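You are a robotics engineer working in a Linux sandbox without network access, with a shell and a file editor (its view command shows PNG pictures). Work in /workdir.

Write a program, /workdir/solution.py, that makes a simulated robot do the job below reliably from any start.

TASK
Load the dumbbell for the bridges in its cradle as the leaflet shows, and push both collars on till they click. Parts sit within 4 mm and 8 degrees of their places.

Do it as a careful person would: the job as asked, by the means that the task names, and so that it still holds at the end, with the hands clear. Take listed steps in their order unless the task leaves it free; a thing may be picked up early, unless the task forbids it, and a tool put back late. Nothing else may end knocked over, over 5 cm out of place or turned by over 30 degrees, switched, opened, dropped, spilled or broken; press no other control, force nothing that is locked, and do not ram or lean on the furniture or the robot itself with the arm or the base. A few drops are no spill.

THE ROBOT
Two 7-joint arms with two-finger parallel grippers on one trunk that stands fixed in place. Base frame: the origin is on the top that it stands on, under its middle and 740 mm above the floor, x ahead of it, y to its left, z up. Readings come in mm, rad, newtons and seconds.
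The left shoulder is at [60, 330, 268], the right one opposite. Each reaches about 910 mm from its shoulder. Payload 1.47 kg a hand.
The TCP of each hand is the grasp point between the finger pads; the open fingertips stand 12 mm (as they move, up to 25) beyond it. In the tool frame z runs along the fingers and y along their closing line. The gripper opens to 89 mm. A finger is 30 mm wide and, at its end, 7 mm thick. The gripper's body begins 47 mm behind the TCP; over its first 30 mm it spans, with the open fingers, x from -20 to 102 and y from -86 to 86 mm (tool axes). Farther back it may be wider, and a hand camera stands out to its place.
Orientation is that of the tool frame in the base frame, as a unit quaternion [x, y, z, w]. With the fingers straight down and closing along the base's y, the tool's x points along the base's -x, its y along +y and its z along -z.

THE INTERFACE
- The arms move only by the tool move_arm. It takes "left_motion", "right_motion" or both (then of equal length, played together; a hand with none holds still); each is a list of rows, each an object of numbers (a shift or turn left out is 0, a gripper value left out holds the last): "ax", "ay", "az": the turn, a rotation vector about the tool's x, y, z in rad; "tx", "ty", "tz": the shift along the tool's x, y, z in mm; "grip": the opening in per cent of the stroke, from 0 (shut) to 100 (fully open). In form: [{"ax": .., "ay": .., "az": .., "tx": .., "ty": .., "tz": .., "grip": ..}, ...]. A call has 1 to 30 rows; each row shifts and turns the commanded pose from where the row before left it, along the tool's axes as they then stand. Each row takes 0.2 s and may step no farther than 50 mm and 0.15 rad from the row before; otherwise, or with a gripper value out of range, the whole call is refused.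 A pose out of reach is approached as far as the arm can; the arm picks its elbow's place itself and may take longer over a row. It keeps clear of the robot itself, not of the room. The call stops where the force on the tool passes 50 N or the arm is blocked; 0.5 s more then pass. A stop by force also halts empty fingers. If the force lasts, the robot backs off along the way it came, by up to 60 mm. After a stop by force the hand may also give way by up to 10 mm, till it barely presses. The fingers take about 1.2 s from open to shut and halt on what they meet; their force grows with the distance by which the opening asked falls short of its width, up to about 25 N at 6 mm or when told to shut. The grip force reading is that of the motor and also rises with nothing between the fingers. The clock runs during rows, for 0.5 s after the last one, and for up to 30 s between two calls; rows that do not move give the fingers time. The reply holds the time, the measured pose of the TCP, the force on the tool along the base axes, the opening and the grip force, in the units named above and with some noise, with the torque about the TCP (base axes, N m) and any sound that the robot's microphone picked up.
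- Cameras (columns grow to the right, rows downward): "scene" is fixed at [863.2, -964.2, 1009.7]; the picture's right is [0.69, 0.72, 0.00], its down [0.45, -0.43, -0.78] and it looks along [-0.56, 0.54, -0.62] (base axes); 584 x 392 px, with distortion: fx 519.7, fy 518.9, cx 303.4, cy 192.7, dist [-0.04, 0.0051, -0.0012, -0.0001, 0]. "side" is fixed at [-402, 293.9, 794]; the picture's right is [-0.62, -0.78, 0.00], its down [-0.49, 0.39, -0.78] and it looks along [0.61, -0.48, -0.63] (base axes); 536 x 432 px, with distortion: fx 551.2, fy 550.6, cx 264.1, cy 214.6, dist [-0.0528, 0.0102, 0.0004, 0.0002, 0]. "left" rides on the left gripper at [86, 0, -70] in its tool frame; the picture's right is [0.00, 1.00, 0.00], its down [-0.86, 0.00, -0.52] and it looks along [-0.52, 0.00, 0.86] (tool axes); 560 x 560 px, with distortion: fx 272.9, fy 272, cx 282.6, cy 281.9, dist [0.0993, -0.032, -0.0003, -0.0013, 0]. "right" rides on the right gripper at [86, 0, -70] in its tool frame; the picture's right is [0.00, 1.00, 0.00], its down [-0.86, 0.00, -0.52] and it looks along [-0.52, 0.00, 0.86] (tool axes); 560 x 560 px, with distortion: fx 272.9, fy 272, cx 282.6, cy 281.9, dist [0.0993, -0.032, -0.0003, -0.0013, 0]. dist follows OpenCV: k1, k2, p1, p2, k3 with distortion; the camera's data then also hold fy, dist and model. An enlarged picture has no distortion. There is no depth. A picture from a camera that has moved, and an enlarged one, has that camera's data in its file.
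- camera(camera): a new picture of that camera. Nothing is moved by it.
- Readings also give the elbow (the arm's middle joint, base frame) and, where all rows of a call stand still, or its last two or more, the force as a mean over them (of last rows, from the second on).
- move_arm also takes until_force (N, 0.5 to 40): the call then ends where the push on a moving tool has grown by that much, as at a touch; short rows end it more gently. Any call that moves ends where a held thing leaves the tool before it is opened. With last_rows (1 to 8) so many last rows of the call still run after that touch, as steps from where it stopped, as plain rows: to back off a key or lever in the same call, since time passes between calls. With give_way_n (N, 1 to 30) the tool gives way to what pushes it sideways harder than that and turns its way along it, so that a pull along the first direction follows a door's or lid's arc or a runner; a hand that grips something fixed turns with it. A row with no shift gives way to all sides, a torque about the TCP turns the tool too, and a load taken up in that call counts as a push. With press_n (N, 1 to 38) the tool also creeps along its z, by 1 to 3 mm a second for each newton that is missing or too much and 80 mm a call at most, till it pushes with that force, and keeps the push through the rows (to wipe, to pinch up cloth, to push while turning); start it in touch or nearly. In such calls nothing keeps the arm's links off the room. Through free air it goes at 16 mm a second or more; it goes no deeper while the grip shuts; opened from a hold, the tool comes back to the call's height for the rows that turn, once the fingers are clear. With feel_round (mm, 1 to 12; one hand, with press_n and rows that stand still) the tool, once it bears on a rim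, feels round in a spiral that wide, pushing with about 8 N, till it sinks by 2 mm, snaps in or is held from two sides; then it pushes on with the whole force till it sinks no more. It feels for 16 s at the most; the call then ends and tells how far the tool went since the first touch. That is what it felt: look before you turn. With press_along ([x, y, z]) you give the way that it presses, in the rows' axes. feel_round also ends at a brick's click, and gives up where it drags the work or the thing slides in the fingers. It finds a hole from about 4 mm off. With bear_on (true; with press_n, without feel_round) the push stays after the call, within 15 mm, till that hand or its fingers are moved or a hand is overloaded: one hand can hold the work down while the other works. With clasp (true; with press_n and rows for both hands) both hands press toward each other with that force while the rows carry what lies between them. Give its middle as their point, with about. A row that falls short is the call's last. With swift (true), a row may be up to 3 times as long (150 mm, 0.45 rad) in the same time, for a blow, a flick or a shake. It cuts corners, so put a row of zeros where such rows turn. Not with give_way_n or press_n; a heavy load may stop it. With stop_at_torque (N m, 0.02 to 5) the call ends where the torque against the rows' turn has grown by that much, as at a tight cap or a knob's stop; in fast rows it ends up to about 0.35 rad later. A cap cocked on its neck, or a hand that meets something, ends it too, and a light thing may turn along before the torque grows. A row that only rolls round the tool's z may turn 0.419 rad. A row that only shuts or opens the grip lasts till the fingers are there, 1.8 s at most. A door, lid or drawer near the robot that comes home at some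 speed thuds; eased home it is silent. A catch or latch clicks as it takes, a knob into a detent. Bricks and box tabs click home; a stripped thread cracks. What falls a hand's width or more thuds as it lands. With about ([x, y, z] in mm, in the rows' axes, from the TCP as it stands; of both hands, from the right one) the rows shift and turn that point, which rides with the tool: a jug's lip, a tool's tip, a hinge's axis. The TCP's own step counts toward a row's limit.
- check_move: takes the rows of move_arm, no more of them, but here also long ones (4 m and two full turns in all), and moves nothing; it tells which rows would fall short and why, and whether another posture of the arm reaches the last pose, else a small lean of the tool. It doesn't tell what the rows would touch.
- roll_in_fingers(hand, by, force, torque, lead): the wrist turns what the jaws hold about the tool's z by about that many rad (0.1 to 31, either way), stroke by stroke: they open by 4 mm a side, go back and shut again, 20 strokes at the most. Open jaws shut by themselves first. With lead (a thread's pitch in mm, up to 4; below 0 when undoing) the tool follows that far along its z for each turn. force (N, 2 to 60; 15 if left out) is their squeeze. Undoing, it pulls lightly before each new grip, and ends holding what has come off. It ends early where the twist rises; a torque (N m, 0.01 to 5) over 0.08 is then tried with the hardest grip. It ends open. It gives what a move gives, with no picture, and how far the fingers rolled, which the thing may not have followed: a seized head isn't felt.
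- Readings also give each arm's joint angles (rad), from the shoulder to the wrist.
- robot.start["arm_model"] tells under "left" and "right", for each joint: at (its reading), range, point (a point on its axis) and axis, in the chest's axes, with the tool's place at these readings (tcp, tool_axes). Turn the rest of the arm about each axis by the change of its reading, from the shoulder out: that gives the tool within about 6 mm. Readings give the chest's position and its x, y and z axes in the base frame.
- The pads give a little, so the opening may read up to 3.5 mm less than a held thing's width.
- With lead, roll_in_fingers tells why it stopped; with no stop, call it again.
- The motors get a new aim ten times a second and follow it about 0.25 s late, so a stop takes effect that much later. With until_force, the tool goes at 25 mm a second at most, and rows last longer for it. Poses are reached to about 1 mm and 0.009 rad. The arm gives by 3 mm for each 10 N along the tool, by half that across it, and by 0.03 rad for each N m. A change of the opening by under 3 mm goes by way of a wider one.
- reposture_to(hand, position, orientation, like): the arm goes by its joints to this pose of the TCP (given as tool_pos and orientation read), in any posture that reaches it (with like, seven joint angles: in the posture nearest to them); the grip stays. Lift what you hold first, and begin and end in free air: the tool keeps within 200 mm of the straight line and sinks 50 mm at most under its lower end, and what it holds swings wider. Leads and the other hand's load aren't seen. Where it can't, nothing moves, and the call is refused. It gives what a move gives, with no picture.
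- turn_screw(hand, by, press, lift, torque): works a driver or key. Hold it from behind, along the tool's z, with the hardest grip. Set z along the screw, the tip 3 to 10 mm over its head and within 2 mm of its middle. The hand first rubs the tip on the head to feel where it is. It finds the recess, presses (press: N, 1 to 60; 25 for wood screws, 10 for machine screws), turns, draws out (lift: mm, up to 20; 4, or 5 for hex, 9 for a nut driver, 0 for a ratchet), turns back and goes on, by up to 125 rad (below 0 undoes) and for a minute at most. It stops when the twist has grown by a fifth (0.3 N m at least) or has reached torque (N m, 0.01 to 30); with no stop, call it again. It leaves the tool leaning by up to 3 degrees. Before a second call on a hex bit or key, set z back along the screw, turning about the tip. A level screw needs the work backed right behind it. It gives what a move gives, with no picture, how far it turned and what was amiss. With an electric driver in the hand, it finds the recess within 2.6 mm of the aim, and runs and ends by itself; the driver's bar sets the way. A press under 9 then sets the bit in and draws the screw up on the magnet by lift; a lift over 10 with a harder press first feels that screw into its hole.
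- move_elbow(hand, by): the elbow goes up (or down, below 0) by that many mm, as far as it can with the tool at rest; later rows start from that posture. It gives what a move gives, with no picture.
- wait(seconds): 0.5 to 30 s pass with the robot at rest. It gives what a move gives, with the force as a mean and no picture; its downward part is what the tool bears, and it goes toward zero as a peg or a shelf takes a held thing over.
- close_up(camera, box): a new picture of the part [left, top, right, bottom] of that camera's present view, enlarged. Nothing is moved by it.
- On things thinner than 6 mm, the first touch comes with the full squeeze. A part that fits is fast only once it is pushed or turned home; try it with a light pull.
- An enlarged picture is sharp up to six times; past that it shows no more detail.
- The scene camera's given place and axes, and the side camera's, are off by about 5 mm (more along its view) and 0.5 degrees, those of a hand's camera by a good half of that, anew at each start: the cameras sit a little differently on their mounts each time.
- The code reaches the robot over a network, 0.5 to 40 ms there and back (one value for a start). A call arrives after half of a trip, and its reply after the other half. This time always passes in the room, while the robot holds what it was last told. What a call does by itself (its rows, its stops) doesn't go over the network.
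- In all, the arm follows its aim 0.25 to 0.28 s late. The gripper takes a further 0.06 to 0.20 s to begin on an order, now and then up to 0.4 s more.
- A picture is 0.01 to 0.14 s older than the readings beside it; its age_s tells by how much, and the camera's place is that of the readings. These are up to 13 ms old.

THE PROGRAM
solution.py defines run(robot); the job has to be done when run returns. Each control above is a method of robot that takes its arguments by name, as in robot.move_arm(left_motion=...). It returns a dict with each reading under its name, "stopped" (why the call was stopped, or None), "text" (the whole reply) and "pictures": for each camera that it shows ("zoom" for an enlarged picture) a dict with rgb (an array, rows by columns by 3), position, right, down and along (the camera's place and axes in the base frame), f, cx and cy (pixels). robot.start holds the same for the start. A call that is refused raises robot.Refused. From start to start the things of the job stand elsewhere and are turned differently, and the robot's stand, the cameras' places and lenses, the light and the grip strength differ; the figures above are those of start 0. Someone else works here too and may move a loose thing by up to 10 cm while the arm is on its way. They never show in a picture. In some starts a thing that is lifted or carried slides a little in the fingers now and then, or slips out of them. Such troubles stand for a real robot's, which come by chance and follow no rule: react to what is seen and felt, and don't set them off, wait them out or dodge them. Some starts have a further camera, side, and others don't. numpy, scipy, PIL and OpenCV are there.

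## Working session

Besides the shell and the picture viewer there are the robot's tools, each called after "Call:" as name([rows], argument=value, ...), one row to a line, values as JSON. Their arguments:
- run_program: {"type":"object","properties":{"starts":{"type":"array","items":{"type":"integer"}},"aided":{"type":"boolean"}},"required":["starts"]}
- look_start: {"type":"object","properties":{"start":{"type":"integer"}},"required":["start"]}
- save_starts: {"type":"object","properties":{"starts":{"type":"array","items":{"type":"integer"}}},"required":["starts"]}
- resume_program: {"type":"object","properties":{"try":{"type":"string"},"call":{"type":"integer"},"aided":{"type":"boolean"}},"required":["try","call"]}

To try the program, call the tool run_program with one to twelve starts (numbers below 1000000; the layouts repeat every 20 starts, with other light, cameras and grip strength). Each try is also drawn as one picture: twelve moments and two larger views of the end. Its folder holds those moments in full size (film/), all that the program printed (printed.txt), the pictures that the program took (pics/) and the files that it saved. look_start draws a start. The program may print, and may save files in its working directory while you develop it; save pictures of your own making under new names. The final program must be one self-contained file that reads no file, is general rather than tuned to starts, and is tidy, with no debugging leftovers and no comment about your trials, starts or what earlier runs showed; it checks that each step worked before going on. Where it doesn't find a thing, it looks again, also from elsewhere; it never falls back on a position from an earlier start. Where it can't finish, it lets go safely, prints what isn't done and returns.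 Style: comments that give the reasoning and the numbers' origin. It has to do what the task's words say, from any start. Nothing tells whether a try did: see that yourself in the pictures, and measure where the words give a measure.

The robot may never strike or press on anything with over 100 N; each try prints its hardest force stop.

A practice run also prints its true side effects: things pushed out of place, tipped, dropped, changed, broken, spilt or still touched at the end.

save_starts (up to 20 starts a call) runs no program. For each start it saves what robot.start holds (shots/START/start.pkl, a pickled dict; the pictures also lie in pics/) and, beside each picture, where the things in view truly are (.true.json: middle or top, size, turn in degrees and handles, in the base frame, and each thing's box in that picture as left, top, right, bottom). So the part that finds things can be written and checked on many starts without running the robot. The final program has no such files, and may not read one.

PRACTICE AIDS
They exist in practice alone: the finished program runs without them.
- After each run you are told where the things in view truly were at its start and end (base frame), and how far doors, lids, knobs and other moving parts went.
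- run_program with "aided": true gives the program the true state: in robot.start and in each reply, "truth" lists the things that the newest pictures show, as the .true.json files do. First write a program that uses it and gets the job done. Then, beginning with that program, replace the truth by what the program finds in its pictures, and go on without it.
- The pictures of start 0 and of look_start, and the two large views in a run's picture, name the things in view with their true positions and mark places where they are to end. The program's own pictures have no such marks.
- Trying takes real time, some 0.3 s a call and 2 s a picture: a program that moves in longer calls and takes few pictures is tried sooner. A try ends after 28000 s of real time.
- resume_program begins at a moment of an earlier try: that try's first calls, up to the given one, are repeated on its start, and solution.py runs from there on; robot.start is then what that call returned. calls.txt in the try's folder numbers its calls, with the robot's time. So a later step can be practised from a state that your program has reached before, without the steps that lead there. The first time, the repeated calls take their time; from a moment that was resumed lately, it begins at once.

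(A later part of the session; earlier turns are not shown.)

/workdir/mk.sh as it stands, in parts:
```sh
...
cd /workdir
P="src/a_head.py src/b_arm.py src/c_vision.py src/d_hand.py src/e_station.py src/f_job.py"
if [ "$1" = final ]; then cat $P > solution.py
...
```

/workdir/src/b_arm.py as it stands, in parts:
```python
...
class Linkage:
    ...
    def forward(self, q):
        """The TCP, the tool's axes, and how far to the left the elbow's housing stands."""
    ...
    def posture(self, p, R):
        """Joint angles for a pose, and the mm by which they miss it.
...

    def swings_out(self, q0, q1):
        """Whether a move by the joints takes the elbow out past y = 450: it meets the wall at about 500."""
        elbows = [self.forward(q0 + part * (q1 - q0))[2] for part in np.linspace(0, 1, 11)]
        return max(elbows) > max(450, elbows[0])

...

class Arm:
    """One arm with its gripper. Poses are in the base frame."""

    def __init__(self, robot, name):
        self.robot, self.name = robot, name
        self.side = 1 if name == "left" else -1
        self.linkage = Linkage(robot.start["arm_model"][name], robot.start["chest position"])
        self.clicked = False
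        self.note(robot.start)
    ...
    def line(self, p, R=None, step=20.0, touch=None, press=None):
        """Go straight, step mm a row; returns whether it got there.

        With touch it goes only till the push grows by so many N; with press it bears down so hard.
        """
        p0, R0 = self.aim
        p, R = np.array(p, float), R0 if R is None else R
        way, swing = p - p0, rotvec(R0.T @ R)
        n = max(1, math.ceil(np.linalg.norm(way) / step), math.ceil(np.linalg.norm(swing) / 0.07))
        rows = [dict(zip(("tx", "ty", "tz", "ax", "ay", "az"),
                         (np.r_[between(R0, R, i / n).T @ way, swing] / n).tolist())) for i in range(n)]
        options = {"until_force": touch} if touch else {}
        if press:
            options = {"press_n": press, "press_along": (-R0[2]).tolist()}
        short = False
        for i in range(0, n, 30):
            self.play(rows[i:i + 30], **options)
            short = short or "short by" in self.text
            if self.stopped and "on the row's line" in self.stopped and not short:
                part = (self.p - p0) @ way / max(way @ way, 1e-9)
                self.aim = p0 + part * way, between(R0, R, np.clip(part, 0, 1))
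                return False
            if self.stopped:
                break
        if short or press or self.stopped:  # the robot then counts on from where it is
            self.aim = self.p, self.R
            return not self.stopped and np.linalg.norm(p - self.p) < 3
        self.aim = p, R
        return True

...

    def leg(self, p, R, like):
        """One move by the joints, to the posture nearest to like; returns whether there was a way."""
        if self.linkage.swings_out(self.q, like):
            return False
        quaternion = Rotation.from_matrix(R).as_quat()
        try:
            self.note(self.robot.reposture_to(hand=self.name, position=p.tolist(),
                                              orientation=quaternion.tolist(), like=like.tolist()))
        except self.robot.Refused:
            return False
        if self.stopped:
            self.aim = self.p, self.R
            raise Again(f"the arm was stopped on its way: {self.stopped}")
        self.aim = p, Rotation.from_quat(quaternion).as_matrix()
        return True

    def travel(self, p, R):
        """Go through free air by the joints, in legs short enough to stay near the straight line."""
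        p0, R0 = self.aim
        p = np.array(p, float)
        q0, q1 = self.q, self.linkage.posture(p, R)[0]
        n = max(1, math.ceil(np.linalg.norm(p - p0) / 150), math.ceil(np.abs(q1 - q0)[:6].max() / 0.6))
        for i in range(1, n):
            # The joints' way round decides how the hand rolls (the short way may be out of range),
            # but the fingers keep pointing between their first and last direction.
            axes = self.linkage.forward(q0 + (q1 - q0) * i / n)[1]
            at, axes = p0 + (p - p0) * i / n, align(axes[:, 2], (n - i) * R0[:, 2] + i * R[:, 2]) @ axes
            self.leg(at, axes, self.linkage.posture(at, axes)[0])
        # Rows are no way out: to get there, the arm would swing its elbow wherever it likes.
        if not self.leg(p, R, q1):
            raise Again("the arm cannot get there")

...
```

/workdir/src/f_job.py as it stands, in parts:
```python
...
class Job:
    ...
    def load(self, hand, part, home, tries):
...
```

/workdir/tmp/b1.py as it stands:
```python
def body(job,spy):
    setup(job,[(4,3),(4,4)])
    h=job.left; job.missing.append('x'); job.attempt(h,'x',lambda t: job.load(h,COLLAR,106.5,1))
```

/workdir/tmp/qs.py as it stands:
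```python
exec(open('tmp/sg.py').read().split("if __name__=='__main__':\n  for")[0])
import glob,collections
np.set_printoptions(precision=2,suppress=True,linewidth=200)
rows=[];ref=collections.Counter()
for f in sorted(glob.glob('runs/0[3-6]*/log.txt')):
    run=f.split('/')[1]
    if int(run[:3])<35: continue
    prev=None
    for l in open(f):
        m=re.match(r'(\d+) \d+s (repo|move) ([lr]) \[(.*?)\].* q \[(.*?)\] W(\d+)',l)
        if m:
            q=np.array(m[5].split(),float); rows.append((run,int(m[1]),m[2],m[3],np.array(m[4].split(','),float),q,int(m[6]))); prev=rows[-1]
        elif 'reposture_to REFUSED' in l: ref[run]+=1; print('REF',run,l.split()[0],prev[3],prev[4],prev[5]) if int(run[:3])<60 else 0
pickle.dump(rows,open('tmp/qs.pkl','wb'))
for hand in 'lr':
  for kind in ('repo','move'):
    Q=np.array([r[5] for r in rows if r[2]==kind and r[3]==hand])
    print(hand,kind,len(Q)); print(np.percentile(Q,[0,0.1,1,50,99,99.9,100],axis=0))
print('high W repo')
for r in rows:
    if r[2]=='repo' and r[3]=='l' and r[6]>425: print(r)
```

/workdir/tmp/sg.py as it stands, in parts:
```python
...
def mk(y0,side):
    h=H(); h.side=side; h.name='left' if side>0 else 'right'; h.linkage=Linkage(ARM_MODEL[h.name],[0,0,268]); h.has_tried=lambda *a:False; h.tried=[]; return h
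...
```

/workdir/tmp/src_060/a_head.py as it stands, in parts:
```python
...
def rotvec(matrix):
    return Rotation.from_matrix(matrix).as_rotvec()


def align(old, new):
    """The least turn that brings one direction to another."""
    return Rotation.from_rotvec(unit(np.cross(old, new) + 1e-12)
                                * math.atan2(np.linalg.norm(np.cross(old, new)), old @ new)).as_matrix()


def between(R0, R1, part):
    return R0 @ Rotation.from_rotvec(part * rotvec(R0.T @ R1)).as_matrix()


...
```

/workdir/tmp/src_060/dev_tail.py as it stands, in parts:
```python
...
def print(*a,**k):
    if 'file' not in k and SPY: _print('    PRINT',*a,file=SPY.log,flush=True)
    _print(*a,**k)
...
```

```bash
cd /workdir; grep -v -E 'close_up|wait|FIT locate' runs/062_start509/log.txt | cut -c1-200 | awk '$1>50 || /PRINT|changed/' | head -90
```

```text
    PRINT x: the arm cannot get there
    FIT confirm v8 [105.42 135.59  10.49] moved [ 1.33 -1.33  0.  ] axis [0.02 0.01 1.  ] share 0.97 [('lock', [104.0, 136.0, 10.0], 91.0, 180)]
    PRINT x: the fingers met something on their way in
52 610s move l [236.4, 175.8, 199.7] F [0.2, 0.4, 0.1] M [0.03, 0.02, 0.03] w 53.8 q [-0.14 -0.89  0.63  2.67  0.52  1.46  1.7 ] W342  
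53 612s repo l [177.2, 151.5, 151.4] F [0.1, -0.3, 0.0] M [0.0, 0.02, -0.01] w 53.8 q [-0.03 -1.08  0.83  2.81  0.73  1.49  1.42] W342  
54 613s repo l [118.8, 126.9, 101.8] F [0.6, -0.8, 0.8] M [0.02, -0.01, 0.02] w 53.8 q [ 0.12 -1.19  1.09  2.86  0.97  1.51  1.26] W351  
    FIT confirm v13 [105.03 136.66  10.41] moved [ 0.95 -0.32  0.  ] axis [0.02 0.01 1.  ] share 0.96 [('lock', [104.0, 136.0, 10.0], 91.0, 180)]
57 615s move l [113.9, 130.7, 68.1] F [-0.1, -0.6, 0.5] M [0.0, 0.02, -0.03] w 53.8 q [ 0.37 -0.81  0.99  2.95  0.85  1.11  1.44] W383  
58 618s move l [108.0, 134.7, 28.3] F [-0.7, 0.2, 0.1] M [0.01, 0.01, -0.01] w 53.8 q [ 0.7  -0.42  0.7   3.03  0.64  0.69  1.66] W374  
      changed [('lock', 105, 135, 10, 93, 179)]
59 620s move l [108.0, 133.7, 29.6] F [0.0, 1.1, 2.5] M [-0.01, -0.01, 0.02] w 44.1 q [ 0.7  -0.43  0.7   3.03  0.64  0.69  1.66] W376  
      changed [('lock', 104, 136, 105, 93, 178)]
60 625s move l [107.2, 134.4, 124.1] F [1.1, 0.1, -0.6] M [0.0, 0.05, 0.02] w 43.9 q [ 0.74 -0.83  0.51  2.93  0.49  1.2   1.71] W472  
      changed [('lock', 220, 45, 106, 90, 178)]
61 632s move l [222.9, 43.3, 125.4] F [-0.2, 0.2, -0.1] M [0.01, -0.01, 0.0] w 43.9 q [ 0.45 -0.22  0.57  2.53  0.2   0.98  1.67] W358  
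      changed [('lock', 247, 24, 105, 89, 178), ('leaflet', 671, -50, 133, 90, 0)]
62 634s move l [250.4, 22.1, 124.6] F [-0.5, -0.4, 0.0] M [0.0, 0.0, -0.01] w 43.9 q [ 0.41 -0.09  0.58  2.42  0.1   0.97  1.71] W343  
      changed [('lock', 247, 23, 26, 89, 178)]
63 637s move l [249.2, 20.8, 45.5] F [0.5, -0.4, 0.6] M [-0.01, 0.0, -0.01] w 43.9 q [ 0.42  0.13  0.57  2.48 -0.06  0.72  1.83] W316  
      changed [('lock', 247, 23, 11, 89, 178)]
64 639s move l [249.6, 21.2, 29.7] F [-0.2, -0.3, 0.1] M [0.01, -0.02, -0.02] w 43.9 q [ 0.44  0.18  0.56  2.48 -0.1   0.67  1.86] W310 stopped in row 7 (left hand): UNTIL; the commanded pose now lies
      changed [('lock', 247, 23, 10, 89, 180)]
65 640s move l [249.6, 21.2, 29.7] F [-0.2, 0.6, 0.1] M [-0.02, 0.01, 0.01] w 49.9 q [ 0.44  0.18  0.56  2.48 -0.1   0.67  1.86] W310  
67 643s move l [249.6, 21.2, 29.7] F [0.6, 0.9, 0.0] M [-0.01, 0.01, -0.01] w 53.9 q [ 0.43  0.18  0.56  2.48 -0.1   0.67  1.86] W310  
68 644s move l [253.9, 17.2, 69.1] F [0.8, 0.5, -0.9] M [0.03, 0.0, 0.03] w 53.9 q [ 0.42  0.08  0.58  2.45 -0.    0.8   1.78] W322  
69 645s move l [254.7, 15.9, 98.9] F [1.1, -0.1, 0.4] M [0.0, 0.01, 0.04] w 53.9 q [ 0.41 -0.    0.58  2.42  0.05  0.89  1.75] W332  
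70 646s repo l [254.2, 17.0, 189.8] F [0.0, -0.6, -0.5] M [0.0, -0.03, 0.0] w 53.9 q [ 0.76 -0.17  0.23  2.3   0.07  1.17  1.73] W366  
    PRINT x: the collar first had to be moved to where it can be gripped
71 647s move l [254.2, 16.8, 190.1] F [0.2, -0.6, 0.3] M [-0.01, -0.01, -0.03] w 64.1 q [ 0.76 -0.17  0.23  2.3   0.08  1.17  1.72] W366  
72 648s move l [254.2, 16.8, 190.1] F [-0.2, 0.6, 0.1] M [-0.01, -0.03, 0.01] w 64.1 q [ 0.76 -0.17  0.23  2.3   0.08  1.17  1.72] W366  
73 650s repo l [277.4, 108.1, 224.6] F [-0.5, -0.5, 0.0] M [0.02, 0.0, -0.03] w 64.1 q [-0.14 -0.59  0.76  2.41  0.42  1.38  0.76] W343  
74 652s repo l [301.4, 199.8, 260.3] F [-0.3, 0.1, 0.5] M [-0.02, 0.02, 0.0] w 64.1 q [-0.25 -0.67  0.53  2.42  0.35  1.51  0.1 ] W347  
77 655s repo l [279.4, 98.9, 230.1] F [0.6, -0.9, 0.7] M [-0.01, -0.02, 0.01] w 64.1 q [-0.1  -0.56  0.71  2.39  0.44  1.38 -0.43] W352  
      changed [('leaflet', 671, -50, 133, 90, 0)]
78 656s repo l [257.6, -2.4, 199.9] F [0.7, 0.6, 0.6] M [-0.04, 0.02, 0.0] w 64.1 q [ 0.7  -0.17  0.25  2.29  0.2   1.13 -0.73] W370  
81 660s repo l [292.5, 33.5, 200.2] F [-0.3, -0.6, 0.3] M [-0.02, 0.0, 0.03] w 64.1 q [ 0.42 -0.2   0.39  2.31  0.22  1.15  0.69] W374  
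84 664s repo l [258.1, 68.6, 199.4] F [0.1, -0.2, 0.3] M [0.0, 0.0, -0.01] w 64.1 q [-0.02 -0.51  0.77  2.44  0.47  1.26  2.04] W353  
87 671s move l [258.2, 68.4, 199.6] F [-0.3, 0.2, -0.6] M [0.02, 0.0, 0.01] w 54.2 q [-0.02 -0.51  0.77  2.44  0.47  1.26  2.04] W353  
      changed [('leaflet', 671, -50, 133, 90, 0)]
88 672s repo l [257.9, 50.9, 94.9] F [0.2, 0.1, 0.6] M [0.0, 0.01, -0.03] w 54.2 q [ 0.26 -0.29  0.56  2.77  0.98  0.67  1.23] W372  
    FIT confirm v18 [247.52  23.57  10.15] moved [0.39 0.65 0.  ] axis [ 0.01 -0.01  1.  ] share 0.96 [('lock', [247.0, 23.0, 10.0], 89.0, 180)]
91 675s move l [253.4, 37.4, 63.6] F [0.6, 0.1, 0.5] M [0.06, 0.0, 0.02] w 54.2 q [ 0.29 -0.13  0.61  2.75  1.07  0.51  1.16] W353  
92 677s move l [247.2, 21.6, 27.1] F [0.0, 0.7, 0.1] M [0.01, -0.01, 0.0] w 54.2 q [0.33 0.07 0.64 2.71 1.2  0.34 1.05] W327  
      changed [('lock', 247, 22, 10, 89, 180)]
93 679s move l [247.0, 21.6, 28.2] F [1.1, 0.7, 2.9] M [0.03, -0.01, 0.0] w 42.7 q [0.33 0.07 0.65 2.71 1.22 0.33 1.04] W327  
      changed [('lock', 249, 22, 129, 89, 180)]
94 684s move l [248.8, 21.0, 147.3] F [-0.7, 0.8, -1.2] M [0.02, 0.0, 0.02] w 42.7 q [ 0.29 -0.42  0.56  2.7   0.9   0.81  1.42] W382  
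      changed [('lock', 248, 22, 128, 89, 180)]
95 685s repo r [298.5, -431.4, 300.1] F [1.1, 0.1, 0.2] M [-0.02, 0.01, 0.01] w 32.3 q [-0.34 -0.62 -0.01  2.36 -0.06  1.56 -0.34] W382  
      changed [('lock', 248, 45, 106, 82, 136)]
96 688s repo l [246.4, 31.7, 118.3] F [-0.1, -0.5, 0.3] M [0.04, 0.01, 0.0] w 42.7 q [ 0.9   0.06  0.16  2.28 -0.1   1.18  2.29] W310  
      changed [('lock', 246, 60, 90, -180, 90)]
97 689s repo l [245.6, 41.6, 89.7] F [0.4, -0.1, -0.6] M [0.0, -0.02, -0.01] w 42.7 q [ 1.43  0.69 -0.23  1.75 -0.23  1.8   2.82] W134  
      changed [('lock', 245, 60, 37, 180, 90)]
98 692s move l [245.6, 41.8, 36.7] F [-0.6, -0.1, -0.8] M [-0.01, 0.0, 0.04] w 42.7 q [ 1.42  0.8  -0.22  1.73 -0.21  1.71  2.84] W114  
      changed [('lock', 245, 60, 24, 180, 90)]
99 694s move l [245.1, 41.9, 23.8] F [0.7, -0.1, -0.6] M [0.02, 0.0, -0.02] w 42.7 q [ 1.42  0.83 -0.21  1.72 -0.21  1.68  2.85] W109 stopped in row 7 (left hand): UNTIL; the commanded pose now lies o
      changed [('lock', 245, 60, 21, 180, 90)]
100 694s move l [245.1, 41.9, 23.7] F [0.7, 0.1, -0.1] M [-0.03, 0.01, -0.01] w 50.1 q [ 1.42  0.83 -0.21  1.72 -0.21  1.68  2.85] W109  
102 697s move l [245.1, 41.9, 23.7] F [0.4, -0.8, -0.5] M [0.02, 0.03, 0.01] w 54.0 q [ 1.42  0.83 -0.21  1.72 -0.21  1.68  2.85] W109  
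103 698s move l [244.9, 6.2, 40.9] F [-0.2, 0.3, -0.1] M [0.02, 0.03, -0.01] w 54.0 q [ 1.42  0.88 -0.21  1.55 -0.19  1.8   2.83] W99  
104 700s move l [244.7, 6.6, 70.1] F [-0.2, 0.0, 0.1] M [0.01, -0.02, 0.01] w 54.0 q [ 1.43  0.82 -0.22  1.57 -0.2   1.84  2.82] W108  
105 701s repo l [245.5, 5.3, 190.8] F [0.3, -0.5, 0.0] M [-0.01, 0.01, -0.02] w 54.0 q [ 1.34  0.61 -0.09  1.52 -0.3   2.09  2.81] W151  
106 703s repo l [244.9, 23.4, 200.5] F [-0.1, -0.4, 0.1] M [0.0, 0.0, 0.0] w 54.0 q [ 1.15  0.27  0.03  1.83 -0.22  1.79  2.05] W242  
107 704s repo l [245.4, 41.8, 211.3] F [0.5, 0.3, 0.3] M [0.0, 0.06, 0.01] w 54.0 q [ 1.03 -0.09  0.01  2.16 -0.07  1.45  1.41] W351  
108 706s repo l [245.1, 59.6, 221.5] F [0.3, 0.1, -0.1] M [0.0, 0.03, 0.01] w 54.0 q [-0.01 -0.56  0.77  2.4   0.49  1.35  0.49] W353  
    PRINT x: the collar first had to be moved to where it can be gripped
109 707s move l [245.3, 59.6, 221.7] F [0.5, 0.9, -0.1] M [-0.01, 0.0, 0.0] w 64.0 q [-0.01 -0.56  0.76  2.4   0.49  1.35  0.49] W354  
110 708s move l [245.3, 59.6, 221.7] F [-0.4, -0.6, 0.6] M [0.01, -0.01, 0.0] w 64.0 q [-0.01 -0.56  0.76  2.4   0.49  1.35  0.49] W354  
111 709s repo l [272.7, 130.4, 241.1] F [-0.6, 0.4, 0.7] M [0.02, 0.02, 0.01] w 64.0 q [-0.19 -0.69  0.69  2.43  0.48  1.47  0.24] W340  
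112 710s repo l [300.3, 200.1, 260.4] F [-0.8, -0.3, -0.4] M [0.02, -0.01, 0.0] w 64.0 q [-0.24 -0.68  0.53  2.42  0.35  1.51  0.1 ] W347  
115 713s repo l [275.4, 113.6, 230.4] F [0.3, -0.6, 1.0] M [0.03, 0.0, 0.02] w 64.0 q [-0.11 -0.6   0.68  2.43  0.45  1.4  -0.47] W353  
116 714s repo l [249.6, 28.4, 200.3] F [0.2, -1.0, 0.3] M [-0.01, -0.01, 0.01] w 64.0 q [ 0.26 -0.33  0.62  2.37  0.34  1.19 -0.89] W369  
      changed [('leaflet', 671, -50, 133, 90, 0)]
119 718s repo l [284.7, 63.7, 199.9] F [-0.7, 0.1, 0.1] M [0.02, 0.03, 0.0] w 64.0 q [ 0.02 -0.37  0.7   2.38  0.37  1.21  0.52] W361  
122 722s repo l [250.5, 98.5, 200.2] F [-0.2, -0.8, 0.5] M [-0.02, 0.0, 0.0] w 64.0 q [-0.09 -0.65  0.76  2.51  0.53  1.34  1.92] W346  
125 729s move l [250.4, 98.5, 200.1] F [-0.2, -0.7, -0.2] M [0.04, -0.01, 0.01] w 56.1 q [-0.09 -0.65  0.76  2.51  0.53  1.34  1.92] W346  
      changed [('leaflet', 671, -50, 133, 90, 0)]
126 730s repo l [255.2, 60.0, 109.1] F [-0.3, -0.7, -1.0] M [-0.01, 0.02, -0.02] w 56.1 q [ 0.46 -0.23  0.45  2.62  0.25  0.82  2.28] W371  
    FIT confirm v23 [245.63  61.53  22.  ] moved [0.22 1.12 0.  ] axis [0.01 1.   0.  ] share 1.00 [('lock', [245.0, 60.0, 21.0], 180.0, 90)]
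129 733s move l [251.0, 61.4, 74.9] F [-0.2, 0.5, 0.6] M [-0.01, 0.01, -0.01] w 56.1 q [ 0.45 -0.15  0.47  2.67  0.24  0.68  2.29] W357  
130 735s move l [246.4, 61.6, 34.3] F [0.3, -0.1, -0.8] M [0.05, 0.0, -0.02] w 56.1 q [ 0.45 -0.01  0.49  2.7   0.17  0.52  2.34] W338  
      changed [('leaflet', 671, -50, 133, 90, 0)]
131 736s move l [246.9, 61.6, 34.4] F [0.5, -0.8, 0.7] M [0.02, 0.0, -0.03] w 43.2 q [ 0.45 -0.01  0.49  2.7   0.17  0.52  2.34] W338  
      changed [('lock', 245, 60, 58, 179, 90)]
132 740s move l [246.7, 61.4, 70.7] F [0.0, -1.1, -0.3] M [0.03, 0.01, -0.02] w 43.2 q [ 0.46 -0.14  0.48  2.68  0.24  0.67  2.29] W356  
      changed [('lock', 245, 60, 57, 179, 90)]
    FIT part_in_hand v24 [245.95  60.68  57.25] moved [ 0.67 -0.86 -0.76] axis [-0.02 -1.   -0.  ] share 0.78 [('lock', [245.0, 60.0, 57.0], 179.0, 90)]
    FIT part_in_hand v24 [243.82  43.07  32.13] moved [ 0.63 -6.55 -7.93] axis [-0.02 -1.   -0.  ] share 0.46 [('lock', [245.0, 60.0, 57.0], 179.0, 90)]
      changed [('lock', 241, 116, 61, 178, 90)]
```

```bash
cd /workdir && sed -i "s/if int(run\[:3\])<60 else 0/if 0 else 0/" tmp/qs.py && python tmp/qs.py >/dev/null; cat > tmp/qs4.py <<'E'
exec(open('tmp/sg.py').read().split("if __name__=='__main__':\n  for")[0])
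import multiprocessing as mp
np.set_printoptions(precision=2,suppress=True,linewidth=200)
rows=pickle.load(open('tmp/qs.pkl','rb')); L=mk(0,1).linkage
left=[r for r in rows if r[3]=='l' and int(r[0][:3])>=50]
pairs=[(a,b) for a,b in zip(left,left[1:]) if a[0]==b[0] and b[2]=='move' and np.linalg.norm(a[4]-b[4])>25]
def jac(q):
    p,R,_=L.forward(q); J=[]
    for i in range(7):
        d=np.zeros(7); d[i]=1e-5; p2,R2,_=L.forward(q+d); J.append(np.r_[p2-p,200*rotvec(R2@R.T)]/1e-5)
    return np.array(J).T
def follow(q,p1,R1,n=8):
    p0,R0,_=L.forward(q)
    for i in list(range(1,n+1))+[n]:
        p,R,_=L.forward(q); e=np.r_[p0+(p1-p0)*i/n-p,200*rotvec(between(R0,R1,i/n)@R.T)]
        q=q+np.linalg.pinv(jac(q))@e
    return q
def f(ab):
    a,b=ab; p,R,W=L.forward(b[5]); q=follow(a[5],p,R)
    return L.forward(a[5])[2],W,L.forward(q)[2],np.linalg.norm(a[4]-b[4]),q
if __name__=='__main__':
    with mp.Pool(2) as P: out=P.map(f,pairs,chunksize=20)
    A=np.array([o[:4] for o in out]); print(len(A)); e=A[:,1]-A[:,2]; print(np.percentile(e,[0,1,10,50,90,99,100]))
    for i in list(np.argsort(-A[:,1])[:8])+list(np.argsort(-e)[:6])+list(np.argsort(-A[:,2])[:6]): print(A[i],pairs[i][1][:2],pairs[i][0][5],pairs[i][1][5],out[i][4])
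E
time python tmp/qs4.py | cut -c1-240
```

```text
875
[-22.8   -2.71  -0.58   0.27   1.49   5.49  41.82]
[376.99 471.93 469.99  94.51] ('062_start509', 60) [ 0.7  -0.43  0.7   3.03  0.64  0.69  1.66] [ 0.74 -0.83  0.51  2.93  0.49  1.2   1.71] [ 0.72 -0.84  0.53  2.93  0.5   1.21  1.7 ]
[356.72 403.98 401.11 110.04] ('051_start448', 69) [-0.01 -0.53  0.74  2.77  0.55  1.03  0.28] [ 0.3  -0.82  0.7   2.93  0.74  1.27  0.4 ] [ 0.28 -0.83  0.72  2.93  0.75  1.28  0.39]
[352.71 399.16 398.79 110.42] ('053_start464', 264) [-0.04 -0.54  0.76  2.77  0.56  1.05  0.26] [ 0.27 -0.85  0.73  2.93  0.76  1.3   0.38] [ 0.27 -0.85  0.73  2.93  0.76  1.3   0.38]
[355.17 399.12 399.57 110.5 ] ('053_start471', 308) [-0.02 -0.52  0.75  2.78  0.56  1.02  0.27] [ 0.28 -0.83  0.73  2.94  0.76  1.28  0.39] [ 0.28 -0.83  0.73  2.94  0.76  1.28  0.39]
[354.45 398.45 399.11 110.01] ('053_start471', 381) [-0.03 -0.53  0.75  2.77  0.56  1.04  0.27] [ 0.27 -0.84  0.73  2.93  0.76  1.29  0.38] [ 0.27 -0.84  0.73  2.93  0.76  1.29  0.38]
[382.98 398.1  396.22  60.56] ('051_start448', 82) [ 0.27 -0.71  0.79  2.85  0.77  1.22  0.44] [ 0.24 -0.78  0.65  2.74  0.64  1.4   0.46] [ 0.23 -0.79  0.66  2.74  0.65  1.41  0.45]
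[352.71 397.72 398.46 110.42] ('053_start468', 230) [-0.04 -0.54  0.76  2.77  0.56  1.04  0.26] [ 0.26 -0.85  0.73  2.93  0.76  1.3   0.37] [ 0.26 -0.85  0.73  2.93  0.76  1.3   0.37]
[329.35 395.95 396.22 109.23] ('053_start468', 64) [ 1.04 -0.11  0.27  2.66  0.33  0.65 -0.54] [ 0.99 -0.34  0.22  2.51  0.27  1.04 -0.53] [ 1.   -0.34  0.21  2.51  0.27  1.04 -0.53]
[350.95 384.42 342.59  34.27] ('062_start509', 57) [ 0.12 -1.19  1.09  2.86  0.97  1.51  1.26] [ 0.37 -0.81  0.99  2.95  0.85  1.11  1.44] [ 0.14 -1.16  1.21  2.91  1.09  1.43  1.24]
[384.42 375.02 348.34  40.43] ('062_start509', 58) [ 0.37 -0.81  0.99  2.95  0.85  1.11  1.44] [ 0.7  -0.42  0.7   3.03  0.64  0.69  1.66] [ 0.33 -0.65  1.16  2.99  0.98  0.91  1.42]
[345.03 359.09 341.24  39.95] ('053_start477', 623) [-0.12 -0.76  0.7   2.97  0.61  1.    1.59] [-0.04 -0.56  0.69  3.03  0.6   0.75  1.64] [-0.13 -0.6   0.8   3.02  0.68  0.79  1.58]
[339.33 361.81 344.19  38.74] ('053_start462', 557) [-0.21 -0.81  0.59  3.03  0.52  1.01  1.45] [-0.12 -0.63  0.56  3.09  0.52  0.77  1.5 ] [-0.19 -0.66  0.66  3.08  0.6   0.8   1.44]
[341.18 361.81 345.78  39.71] ('053_start469', 551) [-0.2  -0.82  0.58  3.04  0.52  1.01  1.45] [-0.12 -0.63  0.56  3.1   0.52  0.77  1.49] [-0.19 -0.65  0.65  3.09  0.6   0.8   1.44]
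[340.16 357.17 345.04  39.26] ('053_start461', 482) [-0.21 -0.81  0.58  3.03  0.52  1.01  1.45] [-0.14 -0.63  0.59  3.1   0.54  0.77  1.48] [-0.19 -0.65  0.66  3.09  0.6   0.79  1.44]
[376.99 471.93 469.99  94.51] ('062_start509', 60) [ 0.7  -0.43  0.7   3.03  0.64  0.69  1.66] [ 0.74 -0.83  0.51  2.93  0.49  1.2   1.71] [ 0.72 -0.84  0.53  2.93  0.5   1.21  1.7 ]
[356.72 403.98 401.11 110.04] ('051_start448', 69) [-0.01 -0.53  0.74  2.77  0.55  1.03  0.28] [ 0.3  -0.82  0.7   2.93  0.74  1.27  0.4 ] [ 0.28 -0.83  0.72  2.93  0.75  1.28  0.39]
[355.17 399.12 399.57 110.5 ] ('053_start471', 308) [-0.02 -0.52  0.75  2.78  0.56  1.02  0.27] [ 0.28 -0.83  0.73  2.94  0.76  1.28  0.39] [ 0.28 -0.83  0.73  2.94  0.76  1.28  0.39]
[354.45 398.45 399.11 110.01] ('053_start471', 381) [-0.03 -0.53  0.75  2.77  0.56  1.04  0.27] [ 0.27 -0.84  0.73  2.93  0.76  1.29  0.38] [ 0.27 -0.84  0.73  2.93  0.76  1.29  0.38]
[352.71 399.16 398.79 110.42] ('053_start464', 264) [-0.04 -0.54  0.76  2.77  0.56  1.05  0.26] [ 0.27 -0.85  0.73  2.93  0.76  1.3   0.38] [ 0.27 -0.85  0.73  2.93  0.76  1.3   0.38]
[352.71 397.72 398.46 110.42] ('053_start468', 230) [-0.04 -0.54  0.76  2.77  0.56  1.04  0.26] [ 0.26 -0.85  0.73  2.93  0.76  1.3   0.37] [ 0.26 -0.85  0.73  2.93  0.76  1.3   0.37]
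real	0m8.168s
user	0m15.275s
sys	0m0.129s
```

```bash
cd /workdir && python - <<'E'
b=open('src/b_arm.py').read()
old=b[b.index("    def swings_out(self"):b.index("class Arm:")]
new='''    def follow(self, q, p, R):
        """The postures by which rows take the arm straight to a pose: they move the joints as little as they can."""
        def offset(start, end):
            return np.r_[end[0] - start[0], rotvec(end[1] @ start[1].T)]

        postures = [q]
        for steps in range(8, 0, -1):
            now = self.forward(postures[-1])
            slopes = np.transpose([offset(now, self.forward(postures[-1] + nudge)) / 1e-5 for nudge in 1e-5 * np.eye(7)])
            postures.append(postures[-1] + np.linalg.pinv(slopes) @ offset(now, (p, R)) / steps)
        return postures

    def swings_out(self, postures):
        """Whether the elbow goes out past y = 450 in these postures: at about 500 it meets the wall."""
        elbows = [self.forward(q)[2] for q in postures]
        return max(elbows) > max(450, elbows[0])

    def passes(self, poses):
        """Whether rows can follow these poses: the elbow off the wall, the wrist bent, no roll the long way."""
        angles, misses = zip(*[self.posture(*pose) for pose in poses])
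        return (max(misses) < 1 and np.ptp(angles, axis=0)[6] < 3
                and all(self.forward(q)[2] < 420 and q[5] > 0.35 for q in angles)
                and not any(self.swings_out(np.linspace(*pair, 11)) for pair in zip(angles, angles[1:])))


'''
b=b.replace(old,new)
b=b.replace("if self.linkage.swings_out(self.q, like):","if self.linkage.swings_out(np.linspace(self.q, like, 11)):")
b=b.replace('''        way, swing = p - p0, rotvec(R0.T @ R)
''','''        way, swing = p - p0, rotvec(R0.T @ R)
        if self.linkage.swings_out(self.linkage.follow(self.q, p, R)):  # then by the joints, 20 mm at a time
            parts = np.linspace(0, 1, 2 + int(np.linalg.norm(way) / 20))[1:]
            return all(self.leg(p0 + part * way, between(R0, R, part)) for part in parts)
''')
old=b[b.index("    def leg(self"):b.index("        quaternion = Rotation.from_matrix(R).as_quat()")]
new='''    def leg(self, p, R):
        """One move by the joints; returns whether there was a way."""
        like = self.linkage.posture(p, R)[0]
        if self.linkage.swings_out(np.linspace(self.q, like, 11)):
            return False
'''
b=b.replace(old,new)
b=b.replace('''            at, axes = p0 + (p - p0) * i / n, align(axes[:, 2], (n - i) * R0[:, 2] + i * R[:, 2]) @ axes
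            self.leg(at, axes, self.linkage.posture(at, axes)[0])
''','''            self.leg(p0 + (p - p0) * i / n, align(axes[:, 2], (n - i) * R0[:, 2] + i * R[:, 2]) @ axes)
''').replace("if not self.leg(p, R, q1):","if not self.leg(p, R):")
b=b.replace('''            now = self.forward(postures[-1])
            slopes = np.transpose([offset(now, self.forward(postures[-1] + nudge)) / 1e-5 for nudge in 1e-5 * np.eye(7)])
            postures.append(postures[-1] + np.linalg.pinv(slopes) @ offset(now, (p, R)) / steps)
''','''            now = self.forward(q)
            slopes = np.transpose([offset(now, self.forward(q + nudge)) for nudge in 1e-5 * np.eye(7)]) / 1e-5
            q = q + np.linalg.pinv(slopes) @ offset(now, (p, R)) / steps
            postures.append(q)
''')
open('src/b_arm.py','w').write(b)
E
sed -n 38,135p src/b_arm.py; cat > tmp/t.py <<'E'
exec(open('tmp/sg.py').read().split("if __name__=='__main__':\n  for")[0])
import time
L=mk(0,1).linkage; q=np.array([0.7,-0.43,0.7,3.03,0.64,0.69,1.66]); p,R,_=L.forward(q); t=time.time(); P=L.follow(q,p+95*Z,R); print(time.time()-t,[round(L.forward(x)[2]) for x in P], L.swings_out(P))
for z in range(0,100,19): x=L.posture(p+z*Z,R)[0]; print(x.round(2),L.forward(x)[2].round())
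E
python tmp/t.py; python res.py 058_start509 tmp/b1.py
```

```text
            return np.r_[at - p, 200 * rotvec(axes.T @ R), 0.012 * max(elbow - 330, 0),
                         5 * cramped, 0.8 * q[2], 0.5 * q[4]]

        # From the arm folded with the hand down. The last joint spans almost a full turn: try its thirds.
        fits = [least_squares(misfit, [0, 0, 0, 2.3, 0, 1.2, roll], bounds=(self.low, self.high), max_nfev=60)
                for roll in (-2.0, 0.0, 2.0)]
        best = min(fits, key=lambda found: found.cost)
        return best.x, np.linalg.norm(best.fun[:6])

    def follow(self, q, p, R):
        """The postures by which rows take the arm straight to a pose: they move the joints as little as they can."""
        def offset(start, end):
            return np.r_[end[0] - start[0], rotvec(end[1] @ start[1].T)]

        postures = [q]
        for steps in range(8, 0, -1):
            now = self.forward(q)
            slopes = np.transpose([offset(now, self.forward(q + nudge)) for nudge in 1e-5 * np.eye(7)]) / 1e-5
            q = q + np.linalg.pinv(slopes) @ offset(now, (p, R)) / steps
            postures.append(q)
        return postures

    def swings_out(self, postures):
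        """Whether the elbow goes out past y = 450 in these postures: at about 500 it meets the wall."""
        elbows = [self.forward(q)[2] for q in postures]
        return max(elbows) > max(450, elbows[0])

    def passes(self, poses):
        """Whether rows can follow these poses: the elbow off the wall, the wrist bent, no roll the long way."""
        angles, misses = zip(*[self.posture(*pose) for pose in poses])
        return (max(misses) < 1 and np.ptp(angles, axis=0)[6] < 3
                and all(self.forward(q)[2] < 420 and q[5] > 0.35 for q in angles)
                and not any(self.swings_out(np.linspace(*pair, 11)) for pair in zip(angles, angles[1:])))


class Arm:
    """One arm with its gripper. Poses are in the base frame."""

    def __init__(self, robot, name):
        self.robot, self.name = robot, name
        self.side = 1 if name == "left" else -1
        self.linkage = Linkage(robot.start["arm_model"][name], robot.start["chest position"])
        self.clicked = False
        self.note(robot.start)
        self.aim = self.p, self.R  # rows count from the commanded pose, so that is tracked

    def note(self, reply):
        name = self.name
        self.p = np.array(reply[name + "_tool_pos"], float)
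        self.R = Rotation.from_quat(reply[name + "_orientation"]).as_matrix()
        self.q = np.array(reply[name + "_joint angles"], float)
        self.force = np.array(reply[name + "_ft_force"], float)
        self.moment = np.array(reply[name + "_moment"], float)
        self.width = reply[name + "_width"]
        self.stopped, self.text = reply["stopped"], reply["text"]
        for sound in re.findall(r"\b(snap|pop)\b", self.text):  # a catch that takes, or lets go
            self.clicked = sound == "snap"
        return reply

    def play(self, rows, **options):
        return self.note(self.robot.move_arm(**{self.name + "_motion": rows}, **options))

    def line(self, p, R=None, step=20.0, touch=None, press=None):
        """Go straight, step mm a row; returns whether it got there.

        With touch it goes only till the push grows by so many N; with press it bears down so hard.
        """
        p0, R0 = self.aim
        p, R = np.array(p, float), R0 if R is None else R
        way, swing = p - p0, rotvec(R0.T @ R)
        if self.linkage.swings_out(self.linkage.follow(self.q, p, R)):  # then by the joints, 20 mm at a time
            parts = np.linspace(0, 1, 2 + int(np.linalg.norm(way) / 20))[1:]
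            return all(self.leg(p0 + part * way, between(R0, R, part)) for part in parts)
        n = max(1, math.ceil(np.linalg.norm(way) / step), math.ceil(np.linalg.norm(swing) / 0.07))
        rows = [dict(zip(("tx", "ty", "tz", "ax", "ay", "az"),
                         (np.r_[between(R0, R, i / n).T @ way, swing] / n).tolist())) for i in range(n)]
        options = {"until_force": touch} if touch else {}
        if press:
            options = {"press_n": press, "press_along": (-R0[2]).tolist()}
        short = False
        for i in range(0, n, 30):
            self.play(rows[i:i + 30], **options)
            short = short or "short by" in self.text
            if self.stopped and "on the row's line" in self.stopped and not short:
                part = (self.p - p0) @ way / max(way @ way, 1e-9)
                self.aim = p0 + part * way, between(R0, R, np.clip(part, 0, 1))
                return False
            if self.stopped:
                break
        if short or press or self.stopped:  # the robot then counts on from where it is
            self.aim = self.p, self.R
            return not self.stopped and np.linalg.norm(p - self.p) < 3
        self.aim = p, R
        return True

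    def shift(self, by, **options):
        return self.line(self.aim[0] + by, **options)

0.011986017227172852 [377, 394, 410, 424, 437, 448, 457, 464, 470] True
[ 0.73 -0.42  0.67  3.03  0.62  0.68  1.68] 379.0
[ 0.41 -0.73  1.03  2.99  0.9   0.99  1.46] 377.0
[ 0.19 -1.19  1.21  2.93  1.1   1.44  1.27] 355.0
[ 0.12 -1.36  1.17  2.9   1.09  1.63  1.22] 347.0
[ 0.08 -1.44  1.11  2.87  1.05  1.73  1.19] 341.0
[ 0.04 -1.48  1.05  2.84  0.99  1.8   1.17] 338.0
1386 solution.py
[124.8984352531646, -49.78506788873906, 0.0]
```

Call:
resume_program(try="057_start509", call=349, aided=true)

```text
start 509: the program ran to its end; ended at 823 s after 190 calls; force stops 0; side effects: none; picture: runs/063_start509/film.png
truly, at the start (base frame, mm): dumbbell bar middle [236.0, -44.0, 20.0], turned 176.0 degrees; large weight plate middle [248.0, 136.0, 53.0], turned 180.0 degrees; large weight plate middle [248.0, 182.0, 53.0], turned -180.0 degrees; small weight plate middle [247.0, 228.0, 43.0], turned 180.0 degrees; large weight plate middle [248.0, -236.0, 53.0], turned 180.0 degrees; large weight plate middle [248.0, -282.0, 53.0], turned 180.0 degrees; small weight plate middle [243.0, -328.0, 43.0], turned 0.0 degrees; lock collar middle [243.0, 274.0, 37.0], turned 180.0 degrees; lock collar middle [243.0, -374.0, 37.0], turned 0.0 degrees; leaflet middle [413.0, -34.0, 133.0], turned -91.0 degrees; leaflet middle [671.0, -50.0, 133.0], turned 90.0 degrees
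truly, at the end (base frame, mm): dumbbell bar middle [124.0, -49.0, 62.0], turned 180.0 degrees; large weight plate middle [124.0, 21.0, 60.0], turned 180.0 degrees; large weight plate middle [124.0, 32.0, 60.0], turned 180.0 degrees; small weight plate middle [124.0, 42.0, 60.0], turned 180.0 degrees; large weight plate middle [124.0, -120.0, 60.0], turned 180.0 degrees; large weight plate middle [124.0, -131.0, 60.0], turned 180.0 degrees; small weight plate middle [124.0, -141.0, 61.0], turned 180.0 degrees; lock collar middle [125.0, 58.0, 62.0], turned 0.0 degrees; lock collar middle [124.0, -157.0, 62.0], turned 180.0 degrees; leaflet middle [413.0, -34.0, 133.0], turned -91.0 degrees
x: the arm cannot get there
x: the fingers met something on their way in
x: the collar first had to be moved to where it can be gripped
x: the fingers did not close on it
x: the collar first had to be moved to where it can be gripped
calls 187 maxW 441
```

```bash
cd /workdir; grep -v -E 'close_up|wait|leaflet' runs/063_start509/log.txt | cut -c1-200 | awk '/^[0-9]/{n=$1} n>50 && n<125' | head -110
```

```text
52 611s move l [235.6, 175.1, 199.7] F [-0.5, -0.5, 0.1] M [0.02, 0.02, 0.01] w 54.1 q [-0.14 -0.89  0.63  2.67  0.52  1.46  1.7 ] W343  
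53 612s repo l [177.5, 150.8, 150.9] F [-0.4, 1.1, 0.2] M [0.0, 0.01, -0.06] w 54.1 q [-0.03 -1.07  0.84  2.8   0.72  1.49  1.43] W341  
54 614s repo l [119.4, 126.6, 102.1] F [-0.1, 0.3, -0.1] M [0.02, 0.02, 0.02] w 54.1 q [ 0.13 -1.16  1.08  2.86  0.95  1.49  1.26] W352  
    FIT confirm v13 [104.88 136.74  10.54] moved [ 0.85 -0.31  0.  ] axis [0.03 0.01 1.  ] share 0.96 [('lock', [104.0, 136.0, 10.0], 91.0, 180)]
57 616s move l [114.0, 130.6, 68.1] F [-0.2, -1.2, -0.8] M [0.03, 0.05, -0.03] w 54.1 q [ 0.35 -0.81  1.    2.95  0.86  1.12  1.44] W380  
58 619s move l [108.3, 134.0, 29.2] F [0.4, -0.6, 0.1] M [0.02, 0.03, -0.04] w 54.1 q [ 0.63 -0.43  0.77  3.02  0.68  0.72  1.62] W370  
      changed [('lock', 105, 136, 10, 92, 179)]
59 620s move l [107.9, 134.0, 29.7] F [0.7, -0.4, 3.1] M [-0.05, -0.05, 0.03] w 44.4 q [ 0.63 -0.44  0.77  3.02  0.69  0.72  1.62] W372  
      changed [('lock', 120, 127, 99, 94, 176)]
60 626s move l [122.8, 124.5, 120.1] F [-0.5, 0.1, -0.4] M [0.01, 0.01, -0.08] w 43.5 q [ 0.61 -0.76  0.59  2.88  0.52  1.17  1.63] W440  
      changed [('lock', 235, 35, 100, 89, 176)]
61 632s move l [237.1, 31.9, 120.9] F [0.1, -0.2, -2.3] M [-0.01, 0.0, 0.06] w 43.5 q [ 0.31 -0.15  0.69  2.48  0.17  0.96  1.67] W345  
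62 633s move l [248.6, 22.5, 120.4] F [0.1, 0.8, -0.4] M [0.04, 0.03, 0.03] w 43.5 q [ 0.3  -0.1   0.7   2.43  0.11  0.96  1.7 ] W339  
      changed [('lock', 246, 26, 25, 89, 176)]
63 637s move l [248.2, 22.9, 46.2] F [-0.3, -0.8, 0.3] M [0.02, -0.02, 0.0] w 43.5 q [ 0.31  0.13  0.69  2.49 -0.09  0.72  1.85] W319  
      changed [('lock', 246, 26, 11, 89, 177)]
64 639s move l [248.4, 23.0, 32.1] F [0.5, -0.1, 0.6] M [0.05, -0.01, -0.04] w 43.5 q [ 0.33  0.18  0.67  2.49 -0.14  0.68  1.89] W315 stopped in row 7 (left hand): UNTIL; the commanded pose now lies 
      changed [('lock', 247, 25, 10, 89, 180)]
65 640s move l [248.3, 22.9, 32.1] F [-0.5, 0.1, 0.7] M [0.01, 0.01, 0.0] w 49.4 q [ 0.33  0.18  0.67  2.49 -0.14  0.68  1.89] W315  
67 642s move l [248.3, 22.9, 32.1] F [-0.1, -1.0, -0.8] M [0.02, -0.01, 0.01] w 53.8 q [ 0.33  0.18  0.67  2.49 -0.14  0.68  1.89] W315  
68 643s move l [252.7, 17.9, 71.6] F [0.1, -0.2, 0.0] M [-0.03, 0.07, -0.02] w 53.8 q [ 0.3   0.07  0.7   2.45 -0.02  0.81  1.8 ] W325  
69 645s move l [253.4, 17.5, 101.9] F [-1.3, -0.2, 0.0] M [0.01, -0.03, 0.0] w 53.8 q [ 0.3  -0.02  0.7   2.43  0.06  0.9   1.74] W333  
70 646s repo l [253.4, 17.0, 190.1] F [0.3, -0.2, 0.8] M [0.04, 0.0, 0.01] w 53.8 q [ 0.78 -0.17  0.21  2.3   0.07  1.17  1.73] W367  
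    PRINT x: the collar first had to be moved to where it can be gripped
71 647s move l [253.3, 16.9, 190.2] F [-0.1, -0.5, 0.0] M [-0.02, -0.01, -0.04] w 63.9 q [ 0.78 -0.17  0.21  2.3   0.07  1.18  1.73] W367  
72 648s move l [253.3, 16.9, 190.2] F [-0.2, 0.6, -0.2] M [0.02, 0.0, 0.0] w 63.9 q [ 0.78 -0.17  0.21  2.3   0.07  1.18  1.73] W367  
73 650s repo l [277.6, 108.5, 224.3] F [-1.0, -0.2, -0.8] M [-0.01, 0.0, -0.01] w 63.9 q [-0.14 -0.59  0.76  2.41  0.42  1.38  0.76] W343  
74 652s repo l [301.0, 200.0, 260.0] F [-0.6, 0.4, 0.6] M [0.01, 0.0, 0.0] w 63.9 q [-0.25 -0.68  0.53  2.42  0.35  1.51  0.09] W346  
77 655s repo l [279.2, 99.8, 230.3] F [0.2, 0.3, 0.2] M [0.01, 0.0, 0.0] w 63.9 q [-0.1  -0.56  0.7   2.4   0.44  1.38 -0.43] W353  
78 656s repo l [256.6, -0.7, 199.5] F [-0.2, -0.1, -0.2] M [-0.03, -0.03, 0.0] w 63.9 q [ 0.67 -0.18  0.28  2.29  0.2   1.14 -0.74] W369  
81 660s repo l [292.0, 35.0, 199.7] F [0.5, 0.4, 1.3] M [-0.03, 0.0, 0.02] w 63.9 q [ 0.4  -0.21  0.41  2.31  0.23  1.15  0.69] W375  
84 664s repo l [257.5, 70.1, 200.1] F [0.3, -0.6, 0.1] M [0.01, -0.01, 0.01] w 63.9 q [-0.03 -0.52  0.77  2.44  0.48  1.27  2.03] W352  
    FIT locate v17 [247.42  25.2   10.04] moved [-0.96 -0.88 -3.96] axis [ 0.64 -0.05  0.77] share 0.62 [('lock', [247.0, 25.0, 10.0], 89.0, 180)]
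87 676s move l [257.4, 69.7, 200.2] F [0.5, 0.4, -0.7] M [0.02, -0.02, -0.01] w 53.5 q [-0.03 -0.51  0.77  2.44  0.48  1.27  2.03] W352  
88 677s repo l [263.5, 38.9, 156.6] F [0.0, 0.3, -0.7] M [-0.01, -0.03, -0.02] w 53.5 q [ 0.76 -0.13  0.16  2.36  0.09  1.12  1.95] W365  
89 679s repo l [269.4, 8.5, 112.3] F [-0.5, -0.4, 0.3] M [0.0, -0.01, 0.01] w 53.5 q [0.95 0.12 0.04 2.22 0.   1.11 1.65] W304  
    FIT confirm v18 [253.23  26.75  20.31] moved [5.81 1.55 0.  ] axis [0.63 0.12 0.77] share 0.67 [('lock', [247.0, 25.0, 10.0], 89.0, 180)]
92 681s repo l [274.7, 10.5, 112.6] F [-0.9, 0.3, -0.5] M [-0.02, 0.02, -0.03] w 53.5 q [0.95 0.12 0.03 2.21 0.   1.12 1.64] W305  
    FIT confirm v19 [253.64  26.98  20.31] moved [0.42 0.23 0.  ] axis [0.63 0.1  0.77] share 0.65 [('lock', [247.0, 25.0, 10.0], 89.0, 180)]
95 683s move l [269.0, 19.4, 78.8] F [-1.2, 0.4, -0.6] M [0.01, 0.0, 0.0] w 53.5 q [ 0.94  0.16  0.04  2.28 -0.    1.01  1.64] W296  
96 686s move l [261.9, 29.0, 41.6] F [0.4, 0.3, 0.0] M [-0.03, 0.02, 0.04] w 53.5 q [ 0.94  0.21  0.04  2.35 -0.01  0.9   1.64] W284  
      changed [('lock', 235, 41, 10, 82, 180)]
97 687s move l [262.2, 28.1, 42.8] F [-0.3, -0.5, 2.9] M [-0.01, 0.04, 0.01] w 0.0 q [ 0.94  0.21  0.04  2.35 -0.    0.9   1.64] W285  
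    PRINT x: the fingers did not close on it
      changed [('lock', 231, 46, 10, 82, 179)]
98 688s move l [261.7, 29.1, 41.9] F [-0.3, -0.2, 0.7] M [0.01, 0.04, -0.07] w 9.8 q [ 0.94  0.21  0.04  2.35 -0.    0.89  1.64] W285  
99 690s move l [277.9, 6.4, 128.5] F [1.0, 0.0, 0.1] M [-0.02, -0.02, 0.01] w 9.8 q [0.93 0.11 0.05 2.18 0.   1.16 1.64] W308  
100 692s repo l [286.0, 71.4, 171.1] F [-0.6, -0.4, 0.1] M [0.01, -0.01, -0.05] w 9.8 q [ 0.53 -0.17  0.3   2.35  0.07  1.19  1.2 ] W373  
101 693s repo l [292.9, 135.5, 215.5] F [0.2, 0.3, -0.5] M [0.01, 0.01, 0.0] w 9.8 q [-0.17 -0.55  0.72  2.42  0.36  1.37  0.53] W346  
102 695s repo l [300.7, 199.8, 259.7] F [-0.1, 0.6, 0.3] M [0.02, -0.03, -0.01] w 9.8 q [-0.25 -0.68  0.53  2.43  0.35  1.51  0.09] W346  
105 698s repo l [272.6, 110.7, 230.2] F [-0.1, -0.3, 0.1] M [0.03, -0.01, 0.01] w 9.8 q [-0.11 -0.61  0.69  2.43  0.46  1.4  -0.46] W352  
106 699s repo l [244.3, 22.0, 199.3] F [0.3, -0.1, -0.5] M [-0.03, 0.01, -0.02] w 9.8 q [ 0.35 -0.3   0.56  2.37  0.32  1.17 -0.84] W372  
109 703s repo l [279.3, 56.8, 200.3] F [0.2, 0.0, 0.1] M [-0.01, -0.01, 0.0] w 9.8 q [ 0.05 -0.37  0.71  2.38  0.37  1.21  0.55] W361  
112 707s repo l [244.9, 91.9, 200.1] F [0.5, -0.9, 0.2] M [-0.01, -0.02, 0.03] w 9.8 q [-0.07 -0.65  0.77  2.51  0.55  1.34  1.94] W347  
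    FIT locate v23 [231.    46.46   9.47] moved [ 1.18  1.54 -1.53] axis [0.01 0.01 1.  ] share 0.95 [('lock', [231.0, 46.0, 10.0], 82.0, 180)]
115 714s move l [244.9, 91.8, 200.1] F [0.7, -0.7, 0.6] M [-0.03, -0.02, -0.02] w 54.2 q [-0.07 -0.65  0.77  2.51  0.55  1.34  1.94] W347  
116 715s repo l [242.6, 75.8, 94.3] F [-0.3, -0.4, -0.2] M [-0.02, 0.0, 0.0] w 54.2 q [ 0.05 -0.46  0.74  2.85  1.11  0.83  1.12] W359  
    FIT confirm v24 [231.38  47.05  10.3 ] moved [0.38 0.59 0.  ] axis [0.01 0.01 1.  ] share 0.97 [('lock', [231.0, 46.0, 10.0], 82.0, 180)]
119 718s move l [237.0, 61.1, 63.1] F [-0.3, -0.2, 0.5] M [0.0, -0.01, 0.01] w 54.2 q [ 0.06 -0.28  0.83  2.83  1.22  0.64  1.06] W347  
120 720s move l [231.1, 45.6, 26.8] F [-0.4, 2.3, 1.9] M [-0.01, -0.08, 0.01] w 54.2 q [ 0.07 -0.02  0.9   2.79  1.33  0.39  0.94] W334  
      changed [('lock', 232, 46, 10, 83, 180)]
121 722s move l [231.4, 44.9, 28.1] F [1.2, -0.2, 5.2] M [0.05, -0.06, 0.0] w 42.9 q [ 0.07 -0.02  0.9   2.79  1.34  0.39  0.94] W334  
      changed [('lock', 230, 46, 129, 83, 180)]
122 727s move l [229.6, 44.9, 147.2] F [-0.4, 0.1, -0.7] M [-0.01, 0.05, -0.02] w 42.9 q [ 0.11 -0.63  0.71  2.78  1.04  0.98  1.31] W370  
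123 728s repo r [298.5, -431.0, 300.7] F [0.2, -0.4, 0.7] M [0.01, 0.03, -0.03] w 32.3 q [-0.34 -0.62 -0.01  2.36 -0.06  1.56 -0.34] W370  
      changed [('lock', 237, 53, 112, 78, 154)]
124 730s repo l [236.1, 44.6, 127.4] F [-0.4, 0.8, -0.1] M [0.02, -0.02, -0.02] w 42.9 q [ 0.59 -0.23  0.37  2.56  0.22  0.92  1.99] W373  
      changed [('lock', 243, 59, 102, 66, 118)]
```

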